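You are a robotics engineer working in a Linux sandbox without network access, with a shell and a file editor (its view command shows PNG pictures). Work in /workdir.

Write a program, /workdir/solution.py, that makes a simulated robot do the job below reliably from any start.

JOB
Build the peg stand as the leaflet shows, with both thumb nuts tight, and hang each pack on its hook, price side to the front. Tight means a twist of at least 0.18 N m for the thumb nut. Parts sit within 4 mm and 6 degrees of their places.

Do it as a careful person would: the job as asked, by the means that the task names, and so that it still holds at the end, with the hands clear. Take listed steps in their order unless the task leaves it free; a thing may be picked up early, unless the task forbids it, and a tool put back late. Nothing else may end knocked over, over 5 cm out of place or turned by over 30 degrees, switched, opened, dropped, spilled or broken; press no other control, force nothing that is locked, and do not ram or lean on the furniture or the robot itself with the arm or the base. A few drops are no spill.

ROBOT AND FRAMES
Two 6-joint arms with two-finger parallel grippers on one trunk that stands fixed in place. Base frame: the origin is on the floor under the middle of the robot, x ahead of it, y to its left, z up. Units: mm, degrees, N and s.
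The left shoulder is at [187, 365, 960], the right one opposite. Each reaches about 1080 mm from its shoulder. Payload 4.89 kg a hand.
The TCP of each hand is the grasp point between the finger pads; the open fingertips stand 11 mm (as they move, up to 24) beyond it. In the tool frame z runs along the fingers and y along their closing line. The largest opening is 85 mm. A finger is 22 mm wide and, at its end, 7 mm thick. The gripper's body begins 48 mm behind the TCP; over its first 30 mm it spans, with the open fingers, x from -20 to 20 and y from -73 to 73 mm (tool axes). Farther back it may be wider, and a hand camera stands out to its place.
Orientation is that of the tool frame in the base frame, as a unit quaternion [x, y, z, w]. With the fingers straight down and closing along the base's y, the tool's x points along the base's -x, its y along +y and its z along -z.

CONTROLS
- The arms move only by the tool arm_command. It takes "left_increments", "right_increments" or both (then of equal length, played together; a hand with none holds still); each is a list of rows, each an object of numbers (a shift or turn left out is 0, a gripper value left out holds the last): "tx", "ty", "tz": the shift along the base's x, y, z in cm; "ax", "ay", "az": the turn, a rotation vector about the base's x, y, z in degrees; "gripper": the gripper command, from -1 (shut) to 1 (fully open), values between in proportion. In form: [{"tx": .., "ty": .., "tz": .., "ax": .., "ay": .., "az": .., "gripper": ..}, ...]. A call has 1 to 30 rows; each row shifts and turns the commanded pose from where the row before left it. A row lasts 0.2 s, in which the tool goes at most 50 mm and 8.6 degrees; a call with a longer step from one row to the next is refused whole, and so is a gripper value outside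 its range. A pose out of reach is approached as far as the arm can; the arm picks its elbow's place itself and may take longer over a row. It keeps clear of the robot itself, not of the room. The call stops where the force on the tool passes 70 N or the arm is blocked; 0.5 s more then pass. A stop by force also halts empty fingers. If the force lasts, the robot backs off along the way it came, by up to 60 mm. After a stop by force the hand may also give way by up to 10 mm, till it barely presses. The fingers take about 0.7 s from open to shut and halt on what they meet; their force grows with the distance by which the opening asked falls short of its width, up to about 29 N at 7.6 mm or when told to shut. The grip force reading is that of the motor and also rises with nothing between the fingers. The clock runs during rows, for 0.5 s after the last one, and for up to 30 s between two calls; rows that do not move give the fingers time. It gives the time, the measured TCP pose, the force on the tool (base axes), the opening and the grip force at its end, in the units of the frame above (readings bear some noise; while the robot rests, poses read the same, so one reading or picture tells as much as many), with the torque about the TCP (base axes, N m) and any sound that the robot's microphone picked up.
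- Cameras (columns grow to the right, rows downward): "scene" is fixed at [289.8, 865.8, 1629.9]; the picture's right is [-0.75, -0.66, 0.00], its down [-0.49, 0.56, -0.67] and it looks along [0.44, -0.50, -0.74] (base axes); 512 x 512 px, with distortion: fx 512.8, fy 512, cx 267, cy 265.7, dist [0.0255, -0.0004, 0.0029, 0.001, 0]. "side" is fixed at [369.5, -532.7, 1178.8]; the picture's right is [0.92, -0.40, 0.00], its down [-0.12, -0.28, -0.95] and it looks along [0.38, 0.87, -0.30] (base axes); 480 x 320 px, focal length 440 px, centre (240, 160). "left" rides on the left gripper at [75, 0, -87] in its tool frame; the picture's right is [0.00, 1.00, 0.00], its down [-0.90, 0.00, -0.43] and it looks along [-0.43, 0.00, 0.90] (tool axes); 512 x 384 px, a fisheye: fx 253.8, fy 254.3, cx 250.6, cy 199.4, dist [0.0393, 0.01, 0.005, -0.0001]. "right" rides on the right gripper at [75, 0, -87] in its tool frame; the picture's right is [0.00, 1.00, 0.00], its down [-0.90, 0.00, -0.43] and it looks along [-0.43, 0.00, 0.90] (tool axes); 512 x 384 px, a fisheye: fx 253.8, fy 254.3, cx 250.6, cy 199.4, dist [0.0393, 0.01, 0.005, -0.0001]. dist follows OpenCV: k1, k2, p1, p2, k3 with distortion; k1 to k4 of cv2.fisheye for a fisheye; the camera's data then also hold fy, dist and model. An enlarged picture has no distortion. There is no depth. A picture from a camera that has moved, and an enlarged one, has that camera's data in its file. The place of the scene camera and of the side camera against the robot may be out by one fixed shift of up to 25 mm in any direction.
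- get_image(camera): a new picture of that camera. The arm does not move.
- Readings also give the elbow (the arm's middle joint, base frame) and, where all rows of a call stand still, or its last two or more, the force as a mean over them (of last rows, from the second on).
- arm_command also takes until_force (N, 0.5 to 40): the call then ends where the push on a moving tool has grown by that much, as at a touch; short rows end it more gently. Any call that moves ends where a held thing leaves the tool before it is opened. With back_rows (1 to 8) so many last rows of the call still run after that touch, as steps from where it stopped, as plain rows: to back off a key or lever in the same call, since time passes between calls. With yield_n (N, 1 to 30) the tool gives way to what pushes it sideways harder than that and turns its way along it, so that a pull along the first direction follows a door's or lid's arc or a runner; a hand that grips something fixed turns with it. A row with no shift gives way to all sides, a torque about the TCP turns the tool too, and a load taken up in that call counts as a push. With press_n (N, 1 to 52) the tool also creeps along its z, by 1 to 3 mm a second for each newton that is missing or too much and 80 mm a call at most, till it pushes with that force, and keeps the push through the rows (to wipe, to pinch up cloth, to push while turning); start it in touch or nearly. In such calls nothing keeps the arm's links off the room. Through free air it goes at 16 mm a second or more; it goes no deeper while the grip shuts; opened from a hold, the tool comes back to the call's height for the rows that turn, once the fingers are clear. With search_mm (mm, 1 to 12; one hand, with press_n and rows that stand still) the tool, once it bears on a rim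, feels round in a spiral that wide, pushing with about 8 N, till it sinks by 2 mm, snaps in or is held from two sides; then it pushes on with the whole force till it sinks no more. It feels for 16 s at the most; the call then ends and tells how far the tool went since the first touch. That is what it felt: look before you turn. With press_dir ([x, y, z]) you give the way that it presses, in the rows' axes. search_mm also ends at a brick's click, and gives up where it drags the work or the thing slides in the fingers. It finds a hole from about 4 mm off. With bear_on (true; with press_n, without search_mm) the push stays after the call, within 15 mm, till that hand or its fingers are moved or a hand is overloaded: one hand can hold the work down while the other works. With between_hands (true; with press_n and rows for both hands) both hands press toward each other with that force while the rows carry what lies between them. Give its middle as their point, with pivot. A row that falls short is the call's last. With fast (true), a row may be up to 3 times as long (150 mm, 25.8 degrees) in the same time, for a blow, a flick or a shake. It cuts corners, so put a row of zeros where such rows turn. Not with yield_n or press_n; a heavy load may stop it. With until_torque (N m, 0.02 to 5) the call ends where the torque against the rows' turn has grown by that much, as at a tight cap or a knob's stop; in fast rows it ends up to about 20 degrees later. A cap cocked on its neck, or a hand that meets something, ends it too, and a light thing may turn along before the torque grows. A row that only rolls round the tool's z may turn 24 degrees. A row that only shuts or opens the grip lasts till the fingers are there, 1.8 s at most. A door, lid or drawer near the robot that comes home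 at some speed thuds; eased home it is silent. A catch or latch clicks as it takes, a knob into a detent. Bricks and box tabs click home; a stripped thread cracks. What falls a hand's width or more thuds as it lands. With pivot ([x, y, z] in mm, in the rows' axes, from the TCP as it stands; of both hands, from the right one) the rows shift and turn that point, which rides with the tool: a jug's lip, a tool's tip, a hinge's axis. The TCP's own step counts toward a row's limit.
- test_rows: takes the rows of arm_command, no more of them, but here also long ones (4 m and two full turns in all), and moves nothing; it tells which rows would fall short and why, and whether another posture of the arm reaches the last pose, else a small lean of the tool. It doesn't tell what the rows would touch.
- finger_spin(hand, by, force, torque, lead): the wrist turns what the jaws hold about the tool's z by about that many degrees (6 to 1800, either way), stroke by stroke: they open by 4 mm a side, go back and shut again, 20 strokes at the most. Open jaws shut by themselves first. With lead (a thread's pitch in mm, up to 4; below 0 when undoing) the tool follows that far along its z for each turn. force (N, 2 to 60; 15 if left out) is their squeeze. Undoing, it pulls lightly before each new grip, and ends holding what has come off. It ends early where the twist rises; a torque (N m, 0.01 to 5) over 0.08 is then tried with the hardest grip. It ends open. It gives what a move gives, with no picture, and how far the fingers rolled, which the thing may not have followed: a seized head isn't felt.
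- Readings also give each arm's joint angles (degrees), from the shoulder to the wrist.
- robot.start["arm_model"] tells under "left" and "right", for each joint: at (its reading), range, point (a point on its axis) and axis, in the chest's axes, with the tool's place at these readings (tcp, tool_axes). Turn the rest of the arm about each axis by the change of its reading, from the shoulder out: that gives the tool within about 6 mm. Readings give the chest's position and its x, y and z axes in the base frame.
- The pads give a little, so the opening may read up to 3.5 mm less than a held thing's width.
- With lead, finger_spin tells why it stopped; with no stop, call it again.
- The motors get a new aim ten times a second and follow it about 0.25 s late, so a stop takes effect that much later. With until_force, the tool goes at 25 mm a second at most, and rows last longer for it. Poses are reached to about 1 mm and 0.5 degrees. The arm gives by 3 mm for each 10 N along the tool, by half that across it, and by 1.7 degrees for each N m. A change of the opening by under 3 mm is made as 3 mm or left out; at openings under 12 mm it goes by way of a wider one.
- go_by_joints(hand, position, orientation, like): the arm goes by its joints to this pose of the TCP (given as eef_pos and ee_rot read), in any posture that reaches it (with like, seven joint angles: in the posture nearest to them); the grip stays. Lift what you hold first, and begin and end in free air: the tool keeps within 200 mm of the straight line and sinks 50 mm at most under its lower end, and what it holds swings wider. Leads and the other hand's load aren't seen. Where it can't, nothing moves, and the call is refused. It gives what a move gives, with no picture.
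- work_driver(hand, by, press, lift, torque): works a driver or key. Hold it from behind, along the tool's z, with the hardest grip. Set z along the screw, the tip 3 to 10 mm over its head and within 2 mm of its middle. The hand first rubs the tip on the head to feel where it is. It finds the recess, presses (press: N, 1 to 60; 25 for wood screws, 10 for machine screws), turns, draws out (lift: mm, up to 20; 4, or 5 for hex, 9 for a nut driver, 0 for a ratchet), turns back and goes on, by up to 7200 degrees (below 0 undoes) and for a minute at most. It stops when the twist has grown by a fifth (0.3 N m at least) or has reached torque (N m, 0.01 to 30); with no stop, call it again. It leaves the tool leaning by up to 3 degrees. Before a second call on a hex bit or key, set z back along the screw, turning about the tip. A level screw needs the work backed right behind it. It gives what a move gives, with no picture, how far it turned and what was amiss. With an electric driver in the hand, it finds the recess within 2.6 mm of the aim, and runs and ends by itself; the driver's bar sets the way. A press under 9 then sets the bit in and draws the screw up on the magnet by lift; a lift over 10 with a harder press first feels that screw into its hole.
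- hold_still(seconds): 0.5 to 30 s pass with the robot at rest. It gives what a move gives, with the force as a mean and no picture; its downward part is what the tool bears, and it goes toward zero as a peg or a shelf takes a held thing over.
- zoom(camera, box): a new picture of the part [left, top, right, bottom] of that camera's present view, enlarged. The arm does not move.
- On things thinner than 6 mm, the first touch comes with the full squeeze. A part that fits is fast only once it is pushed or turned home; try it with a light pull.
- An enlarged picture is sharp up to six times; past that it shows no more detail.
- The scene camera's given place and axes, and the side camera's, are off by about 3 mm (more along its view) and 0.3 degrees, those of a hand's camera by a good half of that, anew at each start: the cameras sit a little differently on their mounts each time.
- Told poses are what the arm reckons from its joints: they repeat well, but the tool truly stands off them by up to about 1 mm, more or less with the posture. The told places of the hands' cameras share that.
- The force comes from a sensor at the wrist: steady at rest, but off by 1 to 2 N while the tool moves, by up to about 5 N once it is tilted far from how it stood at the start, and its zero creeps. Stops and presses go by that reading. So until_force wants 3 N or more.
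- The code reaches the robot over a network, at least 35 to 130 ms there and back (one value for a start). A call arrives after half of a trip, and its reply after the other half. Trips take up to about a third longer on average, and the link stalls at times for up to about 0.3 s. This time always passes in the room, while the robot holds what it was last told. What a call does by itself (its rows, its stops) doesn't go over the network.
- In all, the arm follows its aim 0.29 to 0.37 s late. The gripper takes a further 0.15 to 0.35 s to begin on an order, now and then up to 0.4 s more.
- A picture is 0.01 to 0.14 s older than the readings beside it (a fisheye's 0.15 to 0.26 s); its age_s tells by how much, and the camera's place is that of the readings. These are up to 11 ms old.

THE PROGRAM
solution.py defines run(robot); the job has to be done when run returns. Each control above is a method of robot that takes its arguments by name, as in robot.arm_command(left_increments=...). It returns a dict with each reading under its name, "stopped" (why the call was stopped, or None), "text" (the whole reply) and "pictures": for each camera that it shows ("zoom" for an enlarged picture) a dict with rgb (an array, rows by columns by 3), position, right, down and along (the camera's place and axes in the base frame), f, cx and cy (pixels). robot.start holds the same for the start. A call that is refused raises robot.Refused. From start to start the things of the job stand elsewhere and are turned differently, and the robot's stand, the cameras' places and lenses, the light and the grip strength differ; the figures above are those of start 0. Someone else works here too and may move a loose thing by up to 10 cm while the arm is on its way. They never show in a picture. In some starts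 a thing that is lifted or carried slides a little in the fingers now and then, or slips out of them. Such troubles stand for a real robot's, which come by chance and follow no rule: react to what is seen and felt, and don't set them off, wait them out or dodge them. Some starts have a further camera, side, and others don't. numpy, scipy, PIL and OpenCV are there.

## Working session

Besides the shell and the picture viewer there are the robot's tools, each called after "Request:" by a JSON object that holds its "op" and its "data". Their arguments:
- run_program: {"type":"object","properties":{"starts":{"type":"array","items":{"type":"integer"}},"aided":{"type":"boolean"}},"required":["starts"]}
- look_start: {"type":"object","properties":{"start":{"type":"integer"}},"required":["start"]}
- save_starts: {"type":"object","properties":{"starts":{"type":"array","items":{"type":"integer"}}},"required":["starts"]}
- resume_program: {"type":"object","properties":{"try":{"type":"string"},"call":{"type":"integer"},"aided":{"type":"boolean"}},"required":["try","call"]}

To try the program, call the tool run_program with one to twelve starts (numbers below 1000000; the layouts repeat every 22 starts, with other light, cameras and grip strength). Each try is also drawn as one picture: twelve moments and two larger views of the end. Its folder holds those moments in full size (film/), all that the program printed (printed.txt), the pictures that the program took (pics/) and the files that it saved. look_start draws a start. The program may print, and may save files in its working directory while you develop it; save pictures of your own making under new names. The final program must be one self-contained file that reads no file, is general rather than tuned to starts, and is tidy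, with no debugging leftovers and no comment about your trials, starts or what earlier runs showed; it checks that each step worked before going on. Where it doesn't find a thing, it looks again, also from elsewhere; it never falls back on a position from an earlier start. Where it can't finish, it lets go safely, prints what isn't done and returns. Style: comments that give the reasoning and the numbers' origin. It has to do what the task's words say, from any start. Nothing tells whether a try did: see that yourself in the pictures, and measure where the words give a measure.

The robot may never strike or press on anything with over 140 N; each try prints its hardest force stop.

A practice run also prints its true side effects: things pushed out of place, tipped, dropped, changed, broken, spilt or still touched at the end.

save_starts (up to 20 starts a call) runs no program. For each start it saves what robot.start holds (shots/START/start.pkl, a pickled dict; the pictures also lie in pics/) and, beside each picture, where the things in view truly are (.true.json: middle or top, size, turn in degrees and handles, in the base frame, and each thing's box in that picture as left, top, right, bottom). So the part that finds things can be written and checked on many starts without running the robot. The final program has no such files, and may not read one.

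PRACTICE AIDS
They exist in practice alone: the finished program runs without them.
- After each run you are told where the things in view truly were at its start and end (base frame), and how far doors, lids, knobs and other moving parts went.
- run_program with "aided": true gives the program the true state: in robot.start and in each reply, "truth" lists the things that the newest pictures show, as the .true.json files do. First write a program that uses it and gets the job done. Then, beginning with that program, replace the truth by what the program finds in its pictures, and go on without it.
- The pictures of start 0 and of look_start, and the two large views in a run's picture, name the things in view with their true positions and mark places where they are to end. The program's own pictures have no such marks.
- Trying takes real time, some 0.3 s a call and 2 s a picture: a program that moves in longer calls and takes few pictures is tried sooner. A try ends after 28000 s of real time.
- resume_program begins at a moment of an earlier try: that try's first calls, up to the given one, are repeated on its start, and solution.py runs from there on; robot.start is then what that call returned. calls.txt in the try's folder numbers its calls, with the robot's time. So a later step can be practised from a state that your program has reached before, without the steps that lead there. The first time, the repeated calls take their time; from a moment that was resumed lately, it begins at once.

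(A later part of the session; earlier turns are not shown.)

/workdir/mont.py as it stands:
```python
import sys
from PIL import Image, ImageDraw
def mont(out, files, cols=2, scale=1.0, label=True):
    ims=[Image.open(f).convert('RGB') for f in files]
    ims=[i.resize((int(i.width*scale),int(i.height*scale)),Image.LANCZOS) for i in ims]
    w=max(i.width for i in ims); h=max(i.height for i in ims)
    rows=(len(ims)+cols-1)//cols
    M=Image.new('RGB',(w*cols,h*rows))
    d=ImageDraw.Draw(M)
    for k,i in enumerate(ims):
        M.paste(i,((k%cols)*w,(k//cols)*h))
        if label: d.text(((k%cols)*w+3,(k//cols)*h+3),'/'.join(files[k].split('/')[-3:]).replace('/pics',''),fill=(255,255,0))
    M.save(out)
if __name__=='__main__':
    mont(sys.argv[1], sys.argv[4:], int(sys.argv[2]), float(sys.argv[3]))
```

View /workdir/v/a.png

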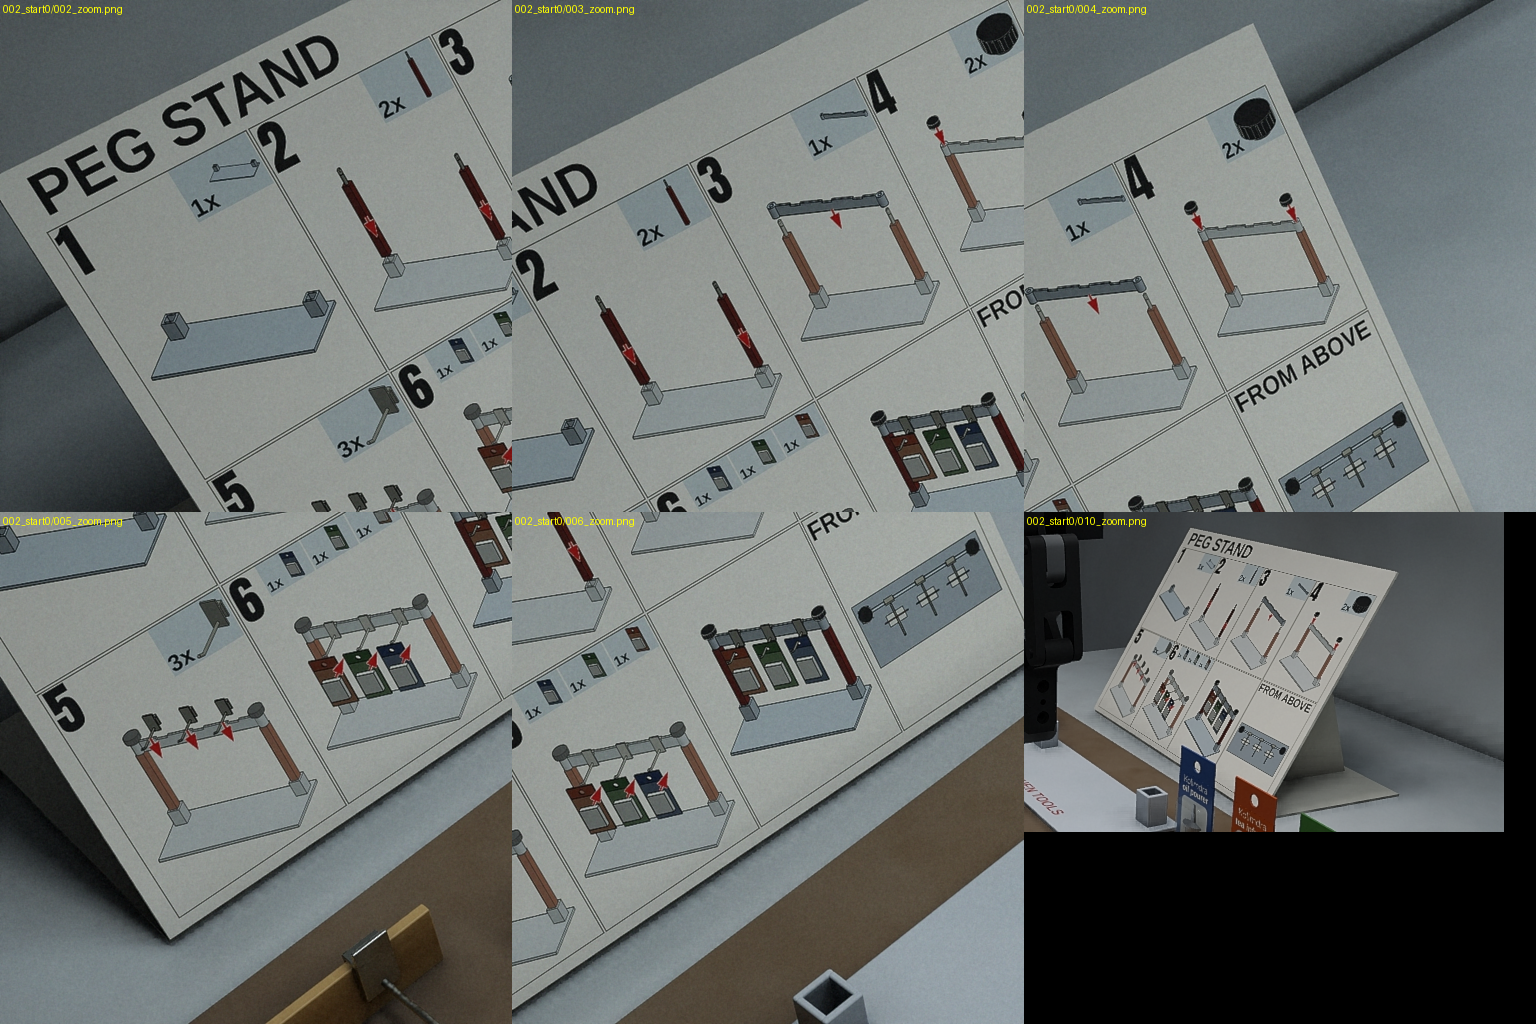

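View /workdir/v/b.png

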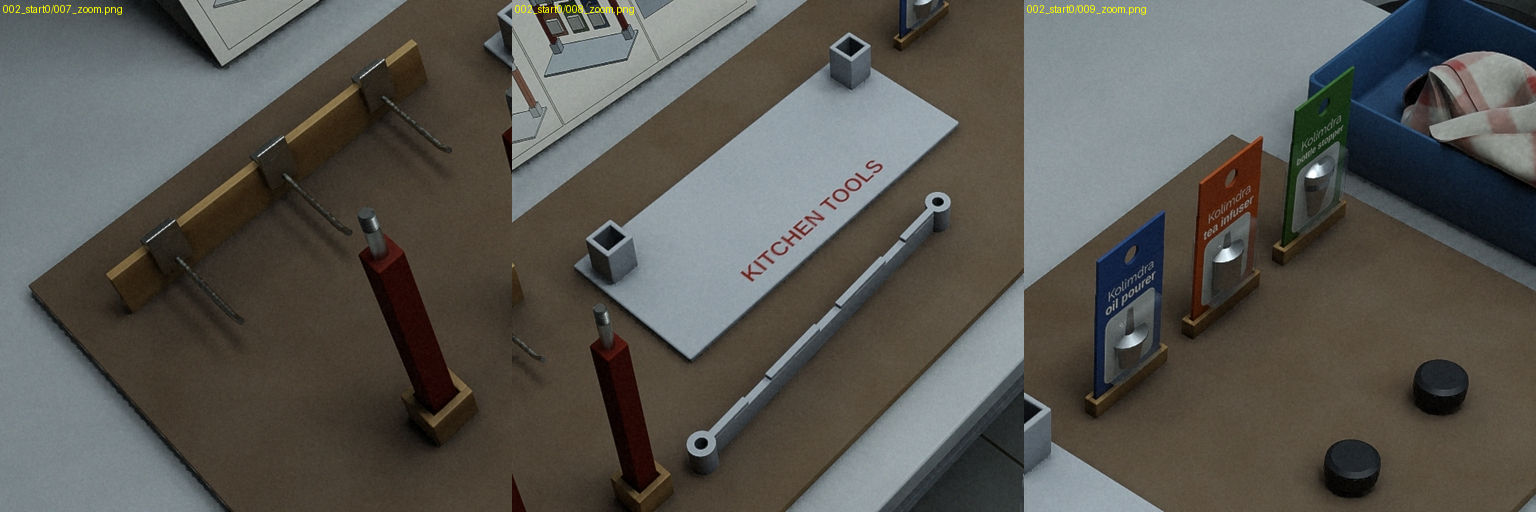

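View /workdir/runs/002_start0/film.png

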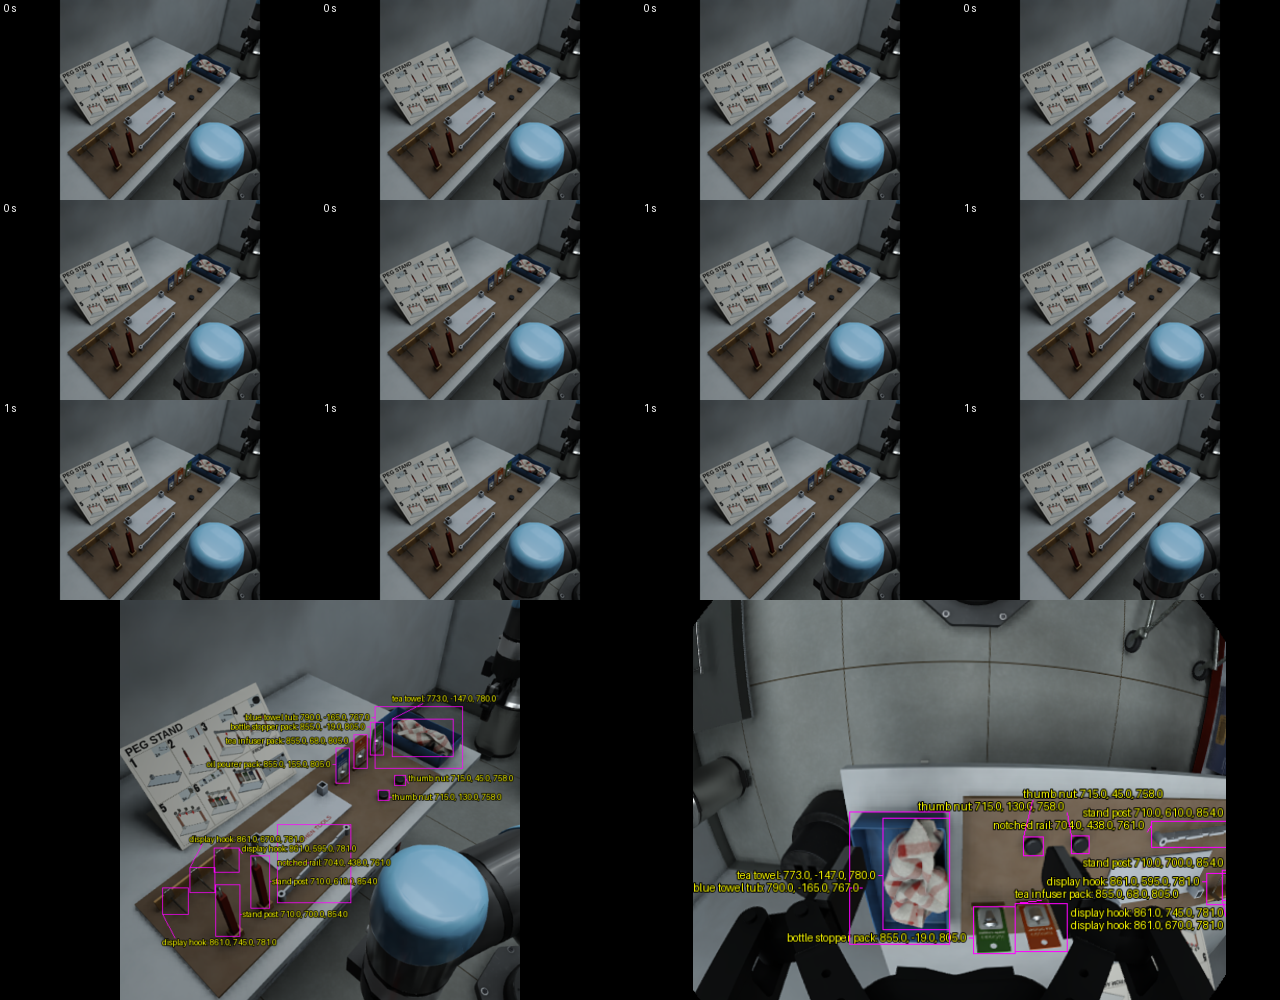

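```bash
cd /workdir; python3 mont.py v/a.png 3 1 shots/{1,2,3,4,5,6}/pics/000_scene.png; python3 mont.py v/b.png 3 1 shots/{7,8,9,10,11,0}/pics/000_scene.png; python3 - <<'E'
import json,pickle,numpy as np
for s in range(12):
    st=pickle.load(open(f'shots/{s}/start.pkl','rb'))
    print('---',s, st['left_eef_pos'],st['left_ee_rot'],st['right_eef_pos'],st['right_ee_rot'],st['chest position'], st['pictures']['scene']['position'], st['pictures']['scene']['along'],round(st['pictures']['scene']['f']))
    seen={}
    for c in ['scene','left','right','side']:
        for t in json.load(open(f'shots/{s}/pics/000_{c}.true.json'))['things']:
            seen[(t['name'],tuple(t['centre']))]=t
    print('; '.join(f"{k[0]} {[int(x) for x in k[1]]} {t.get('yaw')}" for k,t in sorted(seen.items())))
E
```

```text
--- 0 [330.8, 708.5, 1090.0] [0.0, 1.0, 0.0, 0.0] [554.9, -84.1, 1023.0] [0.001, 1.0, 0.001, 0.0] [0.1, 0.0, 960.1] [ 289.8  865.8 1629.9] [ 0.4443 -0.5049 -0.74  ] 513
blue towel tub [790, -165, 767] -90.0; bottle stopper pack [855, -19, 805] -90.0; display hook [861, 595, 781] -90.0; display hook [861, 670, 781] -90.0; display hook [861, 745, 781] -90.0; notched rail [704, 438, 761] 93.0; oil pourer pack [855, 155, 805] -90.0; stand post [710, 610, 854] -90.0; stand post [710, 700, 854] -90.0; tea infuser pack [855, 68, 805] -90.0; tea towel [773, -147, 780] None; thumb nut [715, 45, 758] -90.0; thumb nut [715, 130, 758] -90.0
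--- 1 [547.3, 555.7, 1042.9] [0.0, 1.0, 0.0, 0.0] [557.9, -53.8, 1083.4] [0.001, 1.0, 0.001, 0.0] [0.2, 0.1, 960.1] [ 511.5 1126.3 1395.7] [ 0.2811 -0.7774 -0.5627] 543
blue towel tub [790, -165, 767] -90.0; bottle stopper pack [899, -22, 760] -90.0; brown work board [795, 370, 764] -90.0; display hook [861, 595, 781] -90.0; display hook [861, 670, 781] -90.0; display hook [861, 745, 781] -90.0; notched rail [697, 372, 761] 81.0; oil pourer pack [897, 162, 763] 91.0; stand foot [823, 370, 769] -90.0; stand post [710, 610, 854] -90.0; stand post [710, 700, 854] -90.0; tea infuser pack [858, 68, 805] -90.0; tea towel [773, -147, 780] None; thumb nut [707, 150, 758] 17.0; thumb nut [715, 45, 758] -90.0
--- 2 [347.4, 709.7, 1088.5] [0.0, 1.0, 0.0, 0.0] [555.8, -72.1, 1098.4] [0.0, 1.0, 0.001, 0.001] [0.2, -0.0, 960.1] [ 233.6  964.3 1975.6] [ 0.3957 -0.4469 -0.8023] 705
blue towel tub [790, -165, 767] -90.0; bottle stopper pack [855, -19, 805] -90.0; display hook [861, 595, 781] -90.0; display hook [861, 670, 781] -90.0; display hook [861, 745, 781] -90.0; notched rail [731, 362, 761] 92.0; oil pourer pack [855, 155, 805] -90.0; stand post [710, 610, 854] -90.0; stand post [710, 700, 854] -90.0; tea infuser pack [855, 68, 805] -90.0; tea towel [773, -147, 780] None; thumb nut [710, 64, 758] 40.0; thumb nut [715, 130, 758] -90.0
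--- 3 [501.9, 489.7, 1019.3] [0.0, 1.0, 0.0, 0.0] [560.4, -2.1, 1091.6] [0.0, 1.0, 0.001, 0.0] [0.1, -0.2, 960.0] [ 630.6 1066.2 1483. ] [ 0.1019 -0.734  -0.6715] 510
blue towel tub [790, -165, 767] -90.0; bottle stopper pack [855, -19, 805] -90.0; brown work board [795, 370, 764] -90.0; display hook [861, 595, 781] -90.0; display hook [861, 670, 781] -90.0; display hook [861, 745, 781] -90.0; notched rail [671, 371, 761] -116.0; oil pourer pack [855, 155, 805] -90.0; stand foot [823, 370, 769] -90.0; stand post [710, 610, 854] -90.0; stand post [710, 700, 854] -90.0; tea infuser pack [855, 68, 805] -90.0; tea towel [773, -147, 780] None; thumb nut [715, 45, 758] -90.0; thumb nut [715, 130, 758] -90.0
--- 4 [360.3, 715.0, 1056.6] [0.0, 1.0, 0.0, 0.0] [559.5, -29.9, 1057.9] [0.0, 1.0, 0.0, 0.001] [0.1, -0.0, 960.0] [ 407.9 1092.9 1418.4] [ 0.3661 -0.7431 -0.5602] 561
blue towel tub [790, -165, 767] -90.0; bottle stopper pack [855, -19, 805] -90.0; display hook [861, 595, 781] -90.0; display hook [861, 670, 781] -90.0; display hook [861, 745, 781] -90.0; notched rail [685, 370, 761] -90.0; oil pourer pack [855, 155, 805] -90.0; stand post [710, 610, 854] -90.0; stand post [710, 700, 854] -90.0; tea infuser pack [855, 68, 805] -90.0; tea towel [773, -147, 780] None; thumb nut [715, 45, 758] -90.0; thumb nut [715, 130, 758] -90.0
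--- 5 [338.9, 705.9, 1012.6] [0.0, 1.0, 0.0, 0.0] [557.3, -56.5, 1009.9] [-0.001, 1.0, 0.0, 0.0] [0.1, -0.3, 960.0] [ 627.5 -388.8 1501.1] [ 0.1567  0.75   -0.6426] 556
blue towel tub [790, -165, 767] -90.0; bottle stopper pack [855, -19, 805] -90.0; display hook [861, 595, 781] -90.0; display hook [861, 670, 781] -90.0; display hook [861, 745, 781] -90.0; notched rail [685, 370, 761] -90.0; oil pourer pack [855, 155, 805] -90.0; stand post [710, 610, 854] -90.0; stand post [710, 700, 854] -90.0; tea infuser pack [855, 68, 805] -90.0; tea towel [773, -147, 780] None; thumb nut [715, 130, 758] -90.0; thumb nut [724, 32, 758] 164.0
--- 6 [580.3, 503.0, 1050.9] [0.0, 1.0, 0.0, 0.0] [559.5, -28.9, 1082.5] [0.001, 1.0, 0.001, 0.0] [-0.0, -0.0, 960.0] [ 589.4 -451.4 1877.8] [ 0.1182  0.6319 -0.7659] 695
blue towel tub [790, -165, 767] -90.0; bottle stopper pack [852, -19, 805] -90.0; brown work board [795, 370, 764] -90.0; display hook [861, 595, 781] -90.0; display hook [861, 670, 781] -90.0; display hook [861, 745, 781] -90.0; notched rail [665, 365, 761] -97.0; oil pourer pack [858, 155, 805] -90.0; stand foot [823, 370, 769] -90.0; stand post [710, 610, 854] -90.0; stand post [710, 700, 854] -90.0; tea infuser pack [935, 71, 760] -91.0; tea towel [773, -147, 780] None; thumb nut [699, 124, 758] 48.0; thumb nut [707, 31, 758] 174.0
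--- 7 [351.0, 714.3, 1037.0] [0.001, 1.0, 0.0, 0.002] [553.5, -87.1, 1033.8] [0.0, 1.0, 0.001, 0.0] [-0.1, -0.1, 960.0] [ 385.1  887.7 1637.5] [ 0.3856 -0.5023 -0.774 ] 532
blue towel tub [790, -165, 767] -90.0; bottle stopper pack [855, -19, 805] -90.0; display hook [861, 595, 781] -90.0; display hook [861, 670, 781] -90.0; display hook [861, 745, 781] -90.0; notched rail [726, 434, 761] 90.0; oil pourer pack [855, 155, 805] -90.0; stand post [710, 610, 854] -90.0; stand post [710, 700, 854] -90.0; tea infuser pack [855, 68, 805] -90.0; tea towel [773, -147, 780] None; thumb nut [715, 45, 758] -90.0; thumb nut [715, 130, 758] -90.0
--- 8 [356.7, 717.4, 1029.9] [0.0, 1.0, 0.0, 0.0] [550.6, -106.5, 1026.6] [0.0, 1.0, 0.001, 0.0] [0.1, 0.1, 960.1] [ 272.2  997.1 1465.4] [ 0.4989 -0.6475 -0.5761] 512
blue towel tub [790, -165, 767] -90.0; bottle stopper pack [855, -19, 805] -90.0; display hook [861, 595, 781] -90.0; display hook [861, 670, 781] -90.0; display hook [861, 745, 781] -90.0; notched rail [625, 408, 760] 99.0; oil pourer pack [855, 155, 805] -90.0; stand post [710, 610, 854] -90.0; stand post [710, 700, 854] -90.0; tea infuser pack [855, 68, 805] -90.0; tea towel [773, -147, 780] None; thumb nut [715, 45, 758] -90.0; thumb nut [715, 130, 758] -90.0
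--- 9 [353.1, 714.9, 1017.0] [-0.001, 1.0, 0.0, 0.0] [557.6, -52.4, 1037.6] [0.0, 1.0, 0.001, 0.0] [0.1, -0.1, 959.9] [ 320.7  785.9 1665.6] [ 0.4326 -0.4129 -0.8015] 531
blue towel tub [790, -165, 767] -90.0; bottle stopper pack [855, -19, 805] -90.0; display hook [861, 595, 781] -90.0; display hook [861, 670, 781] -90.0; display hook [861, 745, 781] -90.0; notched rail [647, 400, 761] 85.0; oil pourer pack [855, 155, 805] -90.0; stand post [710, 610, 854] -90.0; stand post [710, 700, 854] -90.0; tea infuser pack [855, 68, 805] -90.0; tea towel [773, -147, 780] None; thumb nut [703, 120, 758] -170.0; thumb nut [715, 45, 758] -90.0
--- 10 [329.1, 713.8, 1024.7] [0.0, 1.0, 0.0, 0.001] [560.4, -8.0, 1086.1] [0.0, 1.0, 0.001, 0.0] [-0.0, 0.1, 960.0] [ 364.2 1057.7 1464.2] [ 0.4179 -0.6939 -0.5864] 573
blue towel tub [790, -165, 767] -90.0; bottle stopper pack [855, -19, 805] -90.0; display hook [861, 595, 781] -90.0; display hook [861, 670, 781] -90.0; display hook [861, 745, 781] -90.0; notched rail [656, 519, 761] -99.0; oil pourer pack [855, 155, 805] -90.0; stand post [710, 610, 854] -90.0; stand post [710, 700, 854] -90.0; tea infuser pack [855, 68, 805] -90.0; tea towel [773, -147, 780] None; thumb nut [696, 40, 758] -115.0; thumb nut [715, 130, 758] -90.0
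--- 11 [332.7, 703.4, 1075.3] [0.0, 1.0, -0.001, 0.0] [554.6, -79.5, 1108.8] [0.0, 1.0, 0.0, -0.001] [0.2, -0.0, 960.1] [ 393.3 1043.5 1495.8] [ 0.4053 -0.673  -0.6187] 612
blue towel tub [790, -165, 767] -90.0; bottle stopper pack [855, -19, 805] -90.0; display hook [861, 595, 781] -90.0; display hook [861, 670, 781] -90.0; display hook [861, 745, 781] -90.0; notched rail [733, 354, 761] 92.0; oil pourer pack [855, 155, 805] -90.0; stand post [710, 610, 854] -90.0; stand post [710, 700, 854] -90.0; tea infuser pack [855, 68, 805] -90.0; tea towel [773, -147, 780] None; thumb nut [708, 147, 758] 108.0; thumb nut [715, 45, 758] -90.0
```

View /workdir/v/a.png

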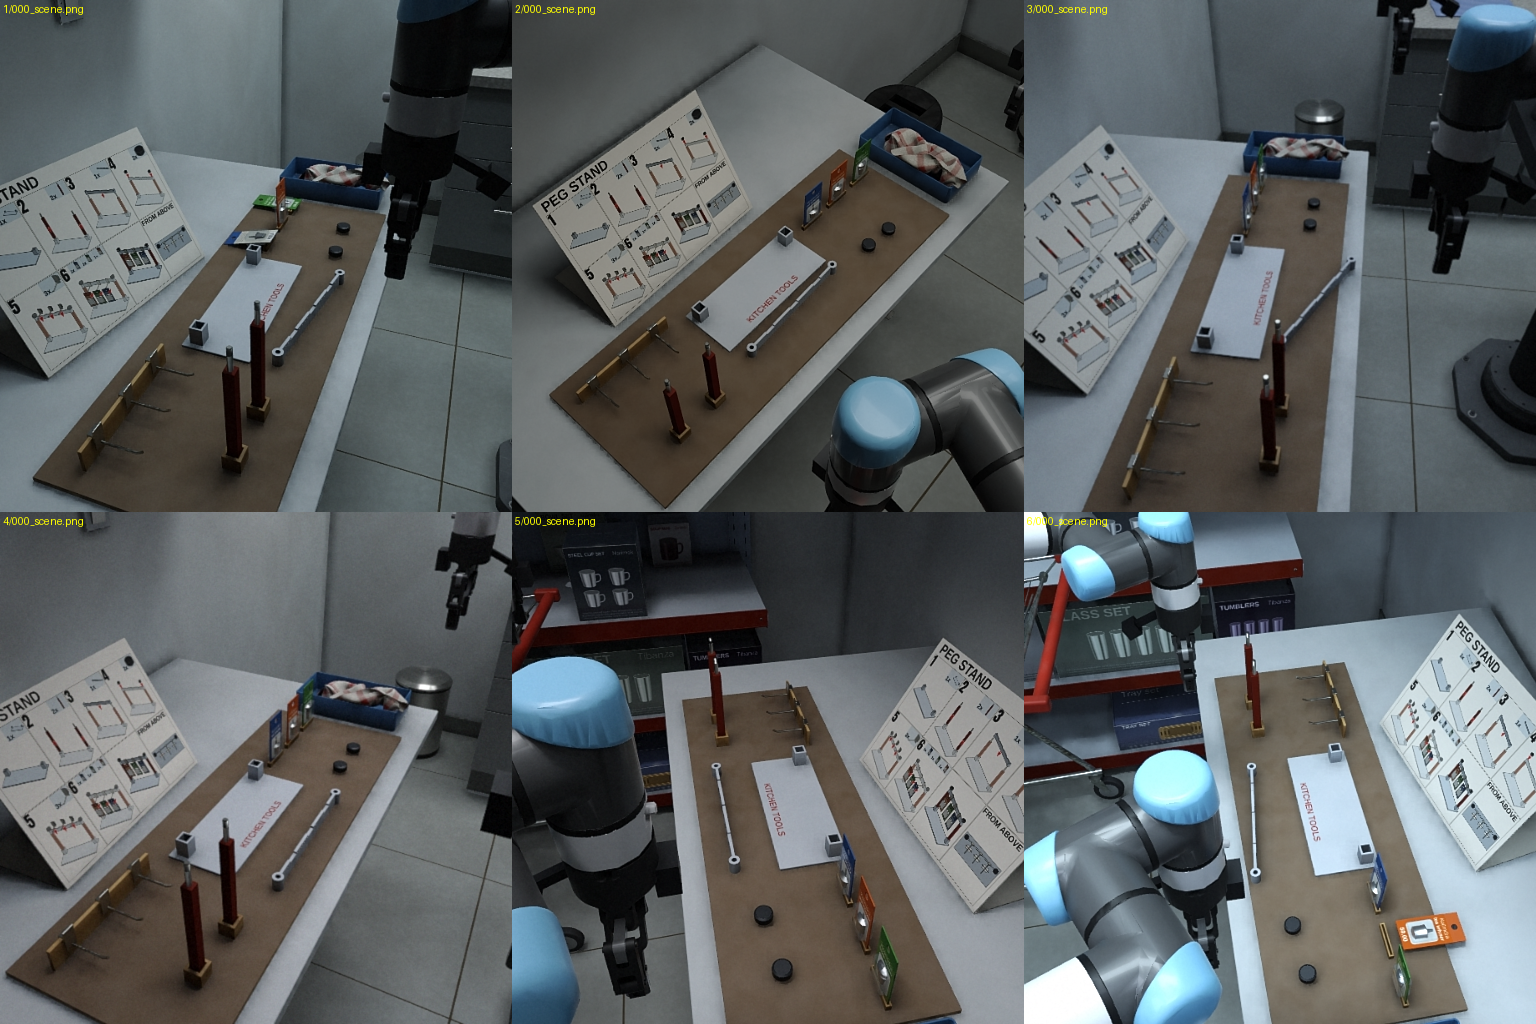

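View /workdir/v/b.png

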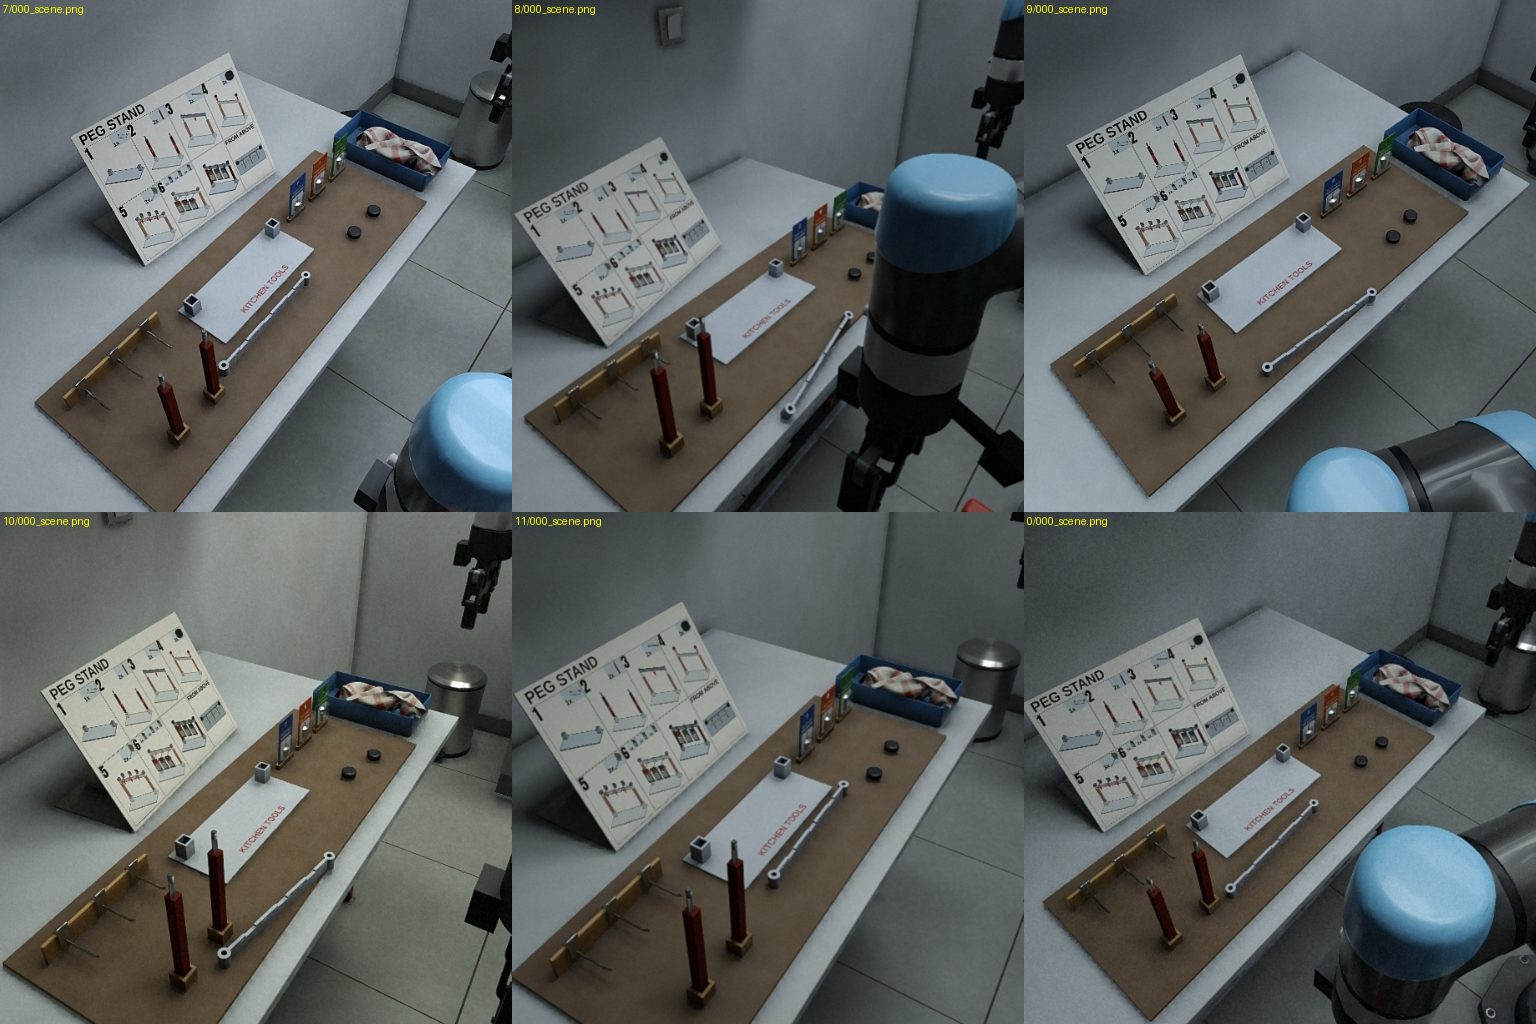

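```bash
cd /workdir; python3 - <<'E'
import json,pickle,numpy as np
for s in (1,6):
    seen={}
    for c in ['scene','left','right','side']:
        for t in json.load(open(f'shots/{s}/pics/000_{c}.true.json'))['things']:
            seen.setdefault((t['name'],tuple(t['centre'])),t)
    for k,t in seen.items():
        if 'pack' in k[0] or 'foot' in k[0] or 'board' in k[0]: print(s,t)
E
cat > solution.py <<'E'
import numpy as np
def proj(p,P):
    d=np.array(P,float)-p['position']
    return p['cx']+p['f']*d@p['right']/(d@p['along']), p['cy']+p['f']*d@p['down']/(d@p['along'])
def run(robot):
    s = robot.start
    for P,h in [([880,70,780],60),([1050,330,850],45)]:
      for cam in ('scene','side'):
        u,v=proj(s['pictures'][cam],P)
        try:
            robot.zoom(camera=cam, box=[int(u-h),int(v-h),int(u+h),int(v+h)])
        except robot.Refused as e: print(e)
    r=robot.arm_command(right_increments=[dict(tx=2,ty=1.0,ay=-3)]*10)
    print(r['text'])
    r=robot.get_image(camera='right')
    print(r['text'])
    r=robot.zoom(camera='right',box=[130,70,380,257])
    print(r['text'],{k:v for k,v in r['pictures']['zoom'].items() if k!='rgb'})
E
```

```text
1 {'name': 'tea infuser pack', 'centre': [858.0, 68.0, 805.0], 'size': [56.0, 22.0, 112.0], 'yaw': -90.0, 'tilt': 3, 'foot_top_z': [748.0, 861.0], 'box': [275, 178, 289, 227]}
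1 {'name': 'bottle stopper pack', 'centre': [899.0, -22.0, 760.0], 'size': [56.0, 22.0, 112.0], 'yaw': -90.0, 'tilt': 92, 'foot_top_z': [747.0, 774.0], 'box': [252, 194, 302, 211]}
1 {'name': 'oil pourer pack', 'centre': [897.0, 162.0, 763.0], 'size': [56.0, 22.0, 112.0], 'yaw': 91.0, 'tilt': 104, 'foot_top_z': [739.0, 787.0], 'box': [224, 229, 279, 245]}
1 {'name': 'brown work board', 'centre': [795.0, 370.0, 764.0], 'size': [880.0, 320.0, 49.0], 'yaw': -90.0, 'tilt': 0, 'foot_top_z': [740.0, 789.0], 'box': [32, 199, 388, 536]}
1 {'name': 'stand foot', 'centre': [823.0, 370.0, 769.0], 'size': [300.0, 125.0, 41.0], 'yaw': -90.0, 'tilt': 0, 'foot_top_z': [749.0, 790.0], 'box': [182, 244, 302, 364]}
6 {'name': 'tea infuser pack', 'centre': [935.0, 71.0, 760.0], 'size': [56.0, 22.0, 112.0], 'yaw': -91.0, 'tilt': 90, 'foot_top_z': [749.0, 771.0], 'box': [372, 399, 442, 438]}
6 {'name': 'bottle stopper pack', 'centre': [852.0, -19.0, 805.0], 'size': [56.0, 22.0, 112.0], 'yaw': -90.0, 'tilt': 3, 'foot_top_z': [748.0, 861.0], 'box': [368, 432, 388, 492]}
6 {'name': 'oil pourer pack', 'centre': [858.0, 155.0, 805.0], 'size': [56.0, 22.0, 112.0], 'yaw': -90.0, 'tilt': 3, 'foot_top_z': [748.0, 861.0], 'box': [343, 340, 363, 399]}
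6 {'name': 'brown work board', 'centre': [795.0, 370.0, 764.0], 'size': [880.0, 320.0, 49.0], 'yaw': -90.0, 'tilt': 0, 'foot_top_z': [740.0, 789.0], 'box': [190, 148, 444, 535]}
6 {'name': 'stand foot', 'centre': [823.0, 370.0, 769.0], 'size': [300.0, 125.0, 41.0], 'yaw': -90.0, 'tilt': 0, 'foot_top_z': [749.0, 790.0], 'box': [263, 231, 353, 365]}
```

Request:
{"op": "run_program", "data": {"starts": [1,6], "aided": true}}

```text
start 1: the program ran to its end; ended at 3 s after 7 calls; force stops 0; side effects: none; picture: runs/003_start1/film.png
truly, at the start (base frame, mm): stand post middle [710.0, 700.0, 854.0], turned -90.0 degrees; stand post middle [710.0, 610.0, 854.0], turned -90.0 degrees; notched rail middle [697.0, 372.0, 761.0], turned 81.0 degrees; display hook middle [861.0, 745.0, 781.0], turned -90.0 degrees; tea infuser pack middle [858.0, 68.0, 805.0], turned -90.0 degrees; display hook middle [861.0, 670.0, 781.0], turned -90.0 degrees; bottle stopper pack middle [899.0, -22.0, 760.0], turned -90.0 degrees; display hook middle [861.0, 595.0, 781.0], turned -90.0 degrees; oil pourer pack middle [897.0, 162.0, 763.0], turned 91.0 degrees; thumb nut middle [707.0, 150.0, 758.0], turned 17.0 degrees; thumb nut middle [715.0, 45.0, 758.0], turned -90.0 degrees; tea towel middle [773.0, -147.0, 780.0], its own corners [[745.0, -114.0, 745.0], [868.0, -192.0, 745.0], [837.0, -108.0, 745.0], [672.0, -121.0, 745.0]], 17% lying open; blue towel tub middle [790.0, -165.0, 767.0], turned -90.0 degrees; brown work board middle [795.0, 370.0, 764.0], turned -90.0 degrees; stand foot middle [823.0, 370.0, 769.0], turned -90.0 degrees
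truly, at the end (base frame, mm): stand post middle [710.0, 700.0, 854.0], turned -90.0 degrees; stand post middle [710.0, 610.0, 854.0], turned -90.0 degrees; notched rail middle [697.0, 372.0, 761.0], turned 81.0 degrees; display hook middle [861.0, 745.0, 781.0], turned -90.0 degrees; tea infuser pack middle [858.0, 68.0, 805.0], turned -90.0 degrees; display hook middle [861.0, 670.0, 781.0], turned -90.0 degrees; bottle stopper pack middle [899.0, -22.0, 760.0], turned -90.0 degrees; display hook middle [861.0, 595.0, 781.0], turned -90.0 degrees; oil pourer pack middle [897.0, 162.0, 763.0], turned 91.0 degrees; thumb nut middle [707.0, 150.0, 758.0], turned 17.0 degrees; thumb nut middle [715.0, 45.0, 758.0], turned -90.0 degrees; tea towel middle [773.0, -147.0, 780.0], its own corners [[745.0, -114.0, 745.0], [868.0, -192.0, 745.0], [837.0, -108.0, 745.0], [672.0, -121.0, 745.0]], 17% lying open; blue towel tub middle [790.0, -165.0, 767.0], turned -90.0 degrees; brown work board middle [795.0, 370.0, 764.0], turned -90.0 degrees; stand foot middle [823.0, 370.0, 769.0], turned -90.0 degrees
clock: 3.1
left_eef_pos: [547.3, 555.7, 1043.0]
left_ee_rot: [0.0, 1.0, 0.0, 0.0]
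left_wrist_force: [-0.1, 0.0, 0.3]
left_torque: [0.0, -0.03, 0.0]
left_width: 85.2
left_grasp_force: 0.1
left_joint angles: [-30.9, 1.1, 0.0, 103.6, 104.8, 90.0, -30.9]
left_elbow: [70.9, 418.1, 1385.1]
right_eef_pos: [757.6, 46.3, 1083.6]
right_ee_rot: [0.003, 0.966, 0.001, 0.258]
right_wrist_force: [-0.8, -2.3, 0.7]
right_torque: [0.3, -0.11, 0.15]
right_width: 85.2
right_grasp_force: 0.1
right_joint angles: [28.5, 36.4, 0.0, 61.5, 124.7, 103.7, 25.5]
right_elbow: [278.0, -292.8, 1302.3]
right joints allow a turn about the tool's z of: [150.0, -200.0]
chest position: [0.2, 0.1, 960.1]
chest axes: [[1.0, 0.0, 0.0], [0.0, 1.0, 0.0001], [0.0, -0.0001, 1.0]]
taken
1.75 times; it has an f, cx and cy of its own {'position': array([ 648.4,   47.9, 1121.5]), 'right': array([0.0057, 1.    , 0.0044]), 'down': array([ 0.5669, -0.0069,  0.8238]), 'along': array([ 0.8238, -0.0022, -0.5669]), 'f': 443.1, 'cx': 245.3, 'cy': 333.5, 'age_s': 0.198}

start 6: the program ran to its end; ended at 3 s after 7 calls; force stops 0; side effects: none; picture: runs/003_start6/film.png
truly, at the start (base frame, mm): stand post middle [710.0, 700.0, 854.0], turned -90.0 degrees; stand post middle [710.0, 610.0, 854.0], turned -90.0 degrees; notched rail middle [665.0, 365.0, 761.0], turned -97.0 degrees; display hook middle [861.0, 745.0, 781.0], turned -90.0 degrees; tea infuser pack middle [935.0, 71.0, 760.0], turned -91.0 degrees; display hook middle [861.0, 670.0, 781.0], turned -90.0 degrees; bottle stopper pack middle [852.0, -19.0, 805.0], turned -90.0 degrees; display hook middle [861.0, 595.0, 781.0], turned -90.0 degrees; oil pourer pack middle [858.0, 155.0, 805.0], turned -90.0 degrees; thumb nut middle [699.0, 124.0, 758.0], turned 48.0 degrees; thumb nut middle [707.0,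 31.0, 758.0], turned 174.0 degrees; tea towel middle [773.0, -147.0, 780.0], its own corners [[745.0, -114.0, 745.0], [868.0, -192.0, 745.0], [837.0, -108.0, 745.0], [672.0, -121.0, 745.0]], 17% lying open; brown work board middle [795.0, 370.0, 764.0], turned -90.0 degrees; stand foot middle [823.0, 370.0, 769.0], turned -90.0 degrees; blue towel tub middle [790.0, -165.0, 767.0], turned -90.0 degrees
truly, at the end (base frame, mm): stand post middle [710.0, 700.0, 854.0], turned -90.0 degrees; stand post middle [710.0, 610.0, 854.0], turned -90.0 degrees; notched rail middle [665.0, 365.0, 761.0], turned -97.0 degrees; display hook middle [861.0, 745.0, 781.0], turned -90.0 degrees; tea infuser pack middle [935.0, 71.0, 760.0], turned -91.0 degrees; display hook middle [861.0, 670.0, 781.0], turned -90.0 degrees; bottle stopper pack middle [852.0, -19.0, 805.0], turned -90.0 degrees; display hook middle [861.0, 595.0, 781.0], turned -90.0 degrees; oil pourer pack middle [858.0, 155.0, 805.0], turned -90.0 degrees; thumb nut middle [699.0, 124.0, 758.0], turned 48.0 degrees; thumb nut middle [707.0, 31.0, 758.0], turned 174.0 degrees; tea towel middle [773.0, -147.0, 780.0], its own corners [[745.0, -114.0, 745.0], [868.0, -192.0, 745.0], [837.0, -108.0, 745.0], [672.0, -121.0, 745.0]], 17% lying open; brown work board middle [795.0, 370.0, 764.0], turned -90.0 degrees; blue towel tub middle [790.0, -165.0, 767.0], turned -90.0 degrees; stand foot middle [823.0, 370.0, 769.0], turned -90.0 degrees
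clock: 3.0
left_eef_pos: [580.3, 503.1, 1050.8]
left_ee_rot: [0.0, 1.0, 0.0, 0.0]
left_wrist_force: [-0.2, 0.0, -0.1]
left_torque: [-0.01, 0.0, 0.0]
left_width: 85.2
left_grasp_force: 0.0
left_joint angles: [-23.8, 3.8, 0.0, 99.6, 103.4, 90.0, -23.8]
left_elbow: [88.9, 425.1, 1383.8]
right_eef_pos: [759.7, 71.0, 1082.4]
right_ee_rot: [0.002, 0.966, -0.001, 0.257]
right_wrist_force: [-0.3, -0.3, -0.9]
right_torque: [0.06, -0.12, -0.01]
right_width: 85.2
right_grasp_force: 0.0
right_joint angles: [30.2, 39.2, 0.0, 56.8, 122.2, 104.7, 27.0]
right_elbow: [289.1, -279.0, 1289.0]
right joints allow a turn about the tool's z of: [140.0, -200.0]
chest position: [-0.0, 0.1, 960.0]
chest axes: [[1.0, 0.0, 0.0], [0.0, 1.0, -0.0001], [0.0, 0.0001, 1.0]]
taken
1.75 times; it has an f, cx and cy of its own {'position': array([ 649.9,   72.8, 1119.5]), 'right': array([ 0.0046,  1.    , -0.0017]), 'down': array([ 0.5689, -0.0013,  0.8224]), 'along': array([ 0.8224, -0.0048, -0.5689]), 'f': 443.1, 'cx': 245.3, 'cy': 333.5, 'age_s': 0.234}
```

```bash
cd /workdir; ls runs/003_start1/pics; A=runs/003_start1/pics; B=runs/003_start6/pics; python3 mont.py v/a.png 3 1 $A/001_zoom.png $A/002_zoom.png $A/00[67]_right.png $B/001_zoom.png $B/002_zoom.png $B/00[67]_right.png
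```

```text
000_left.json
000_left.png
000_right.json
000_right.png
000_scene.json
000_scene.png
000_side.json
000_side.png
001_zoom.json
001_zoom.png
002_zoom.json
002_zoom.png
003_zoom.json
003_zoom.png
004_zoom.json
004_zoom.png
006_right.json
006_right.png
007_zoom.json
007_zoom.png
```

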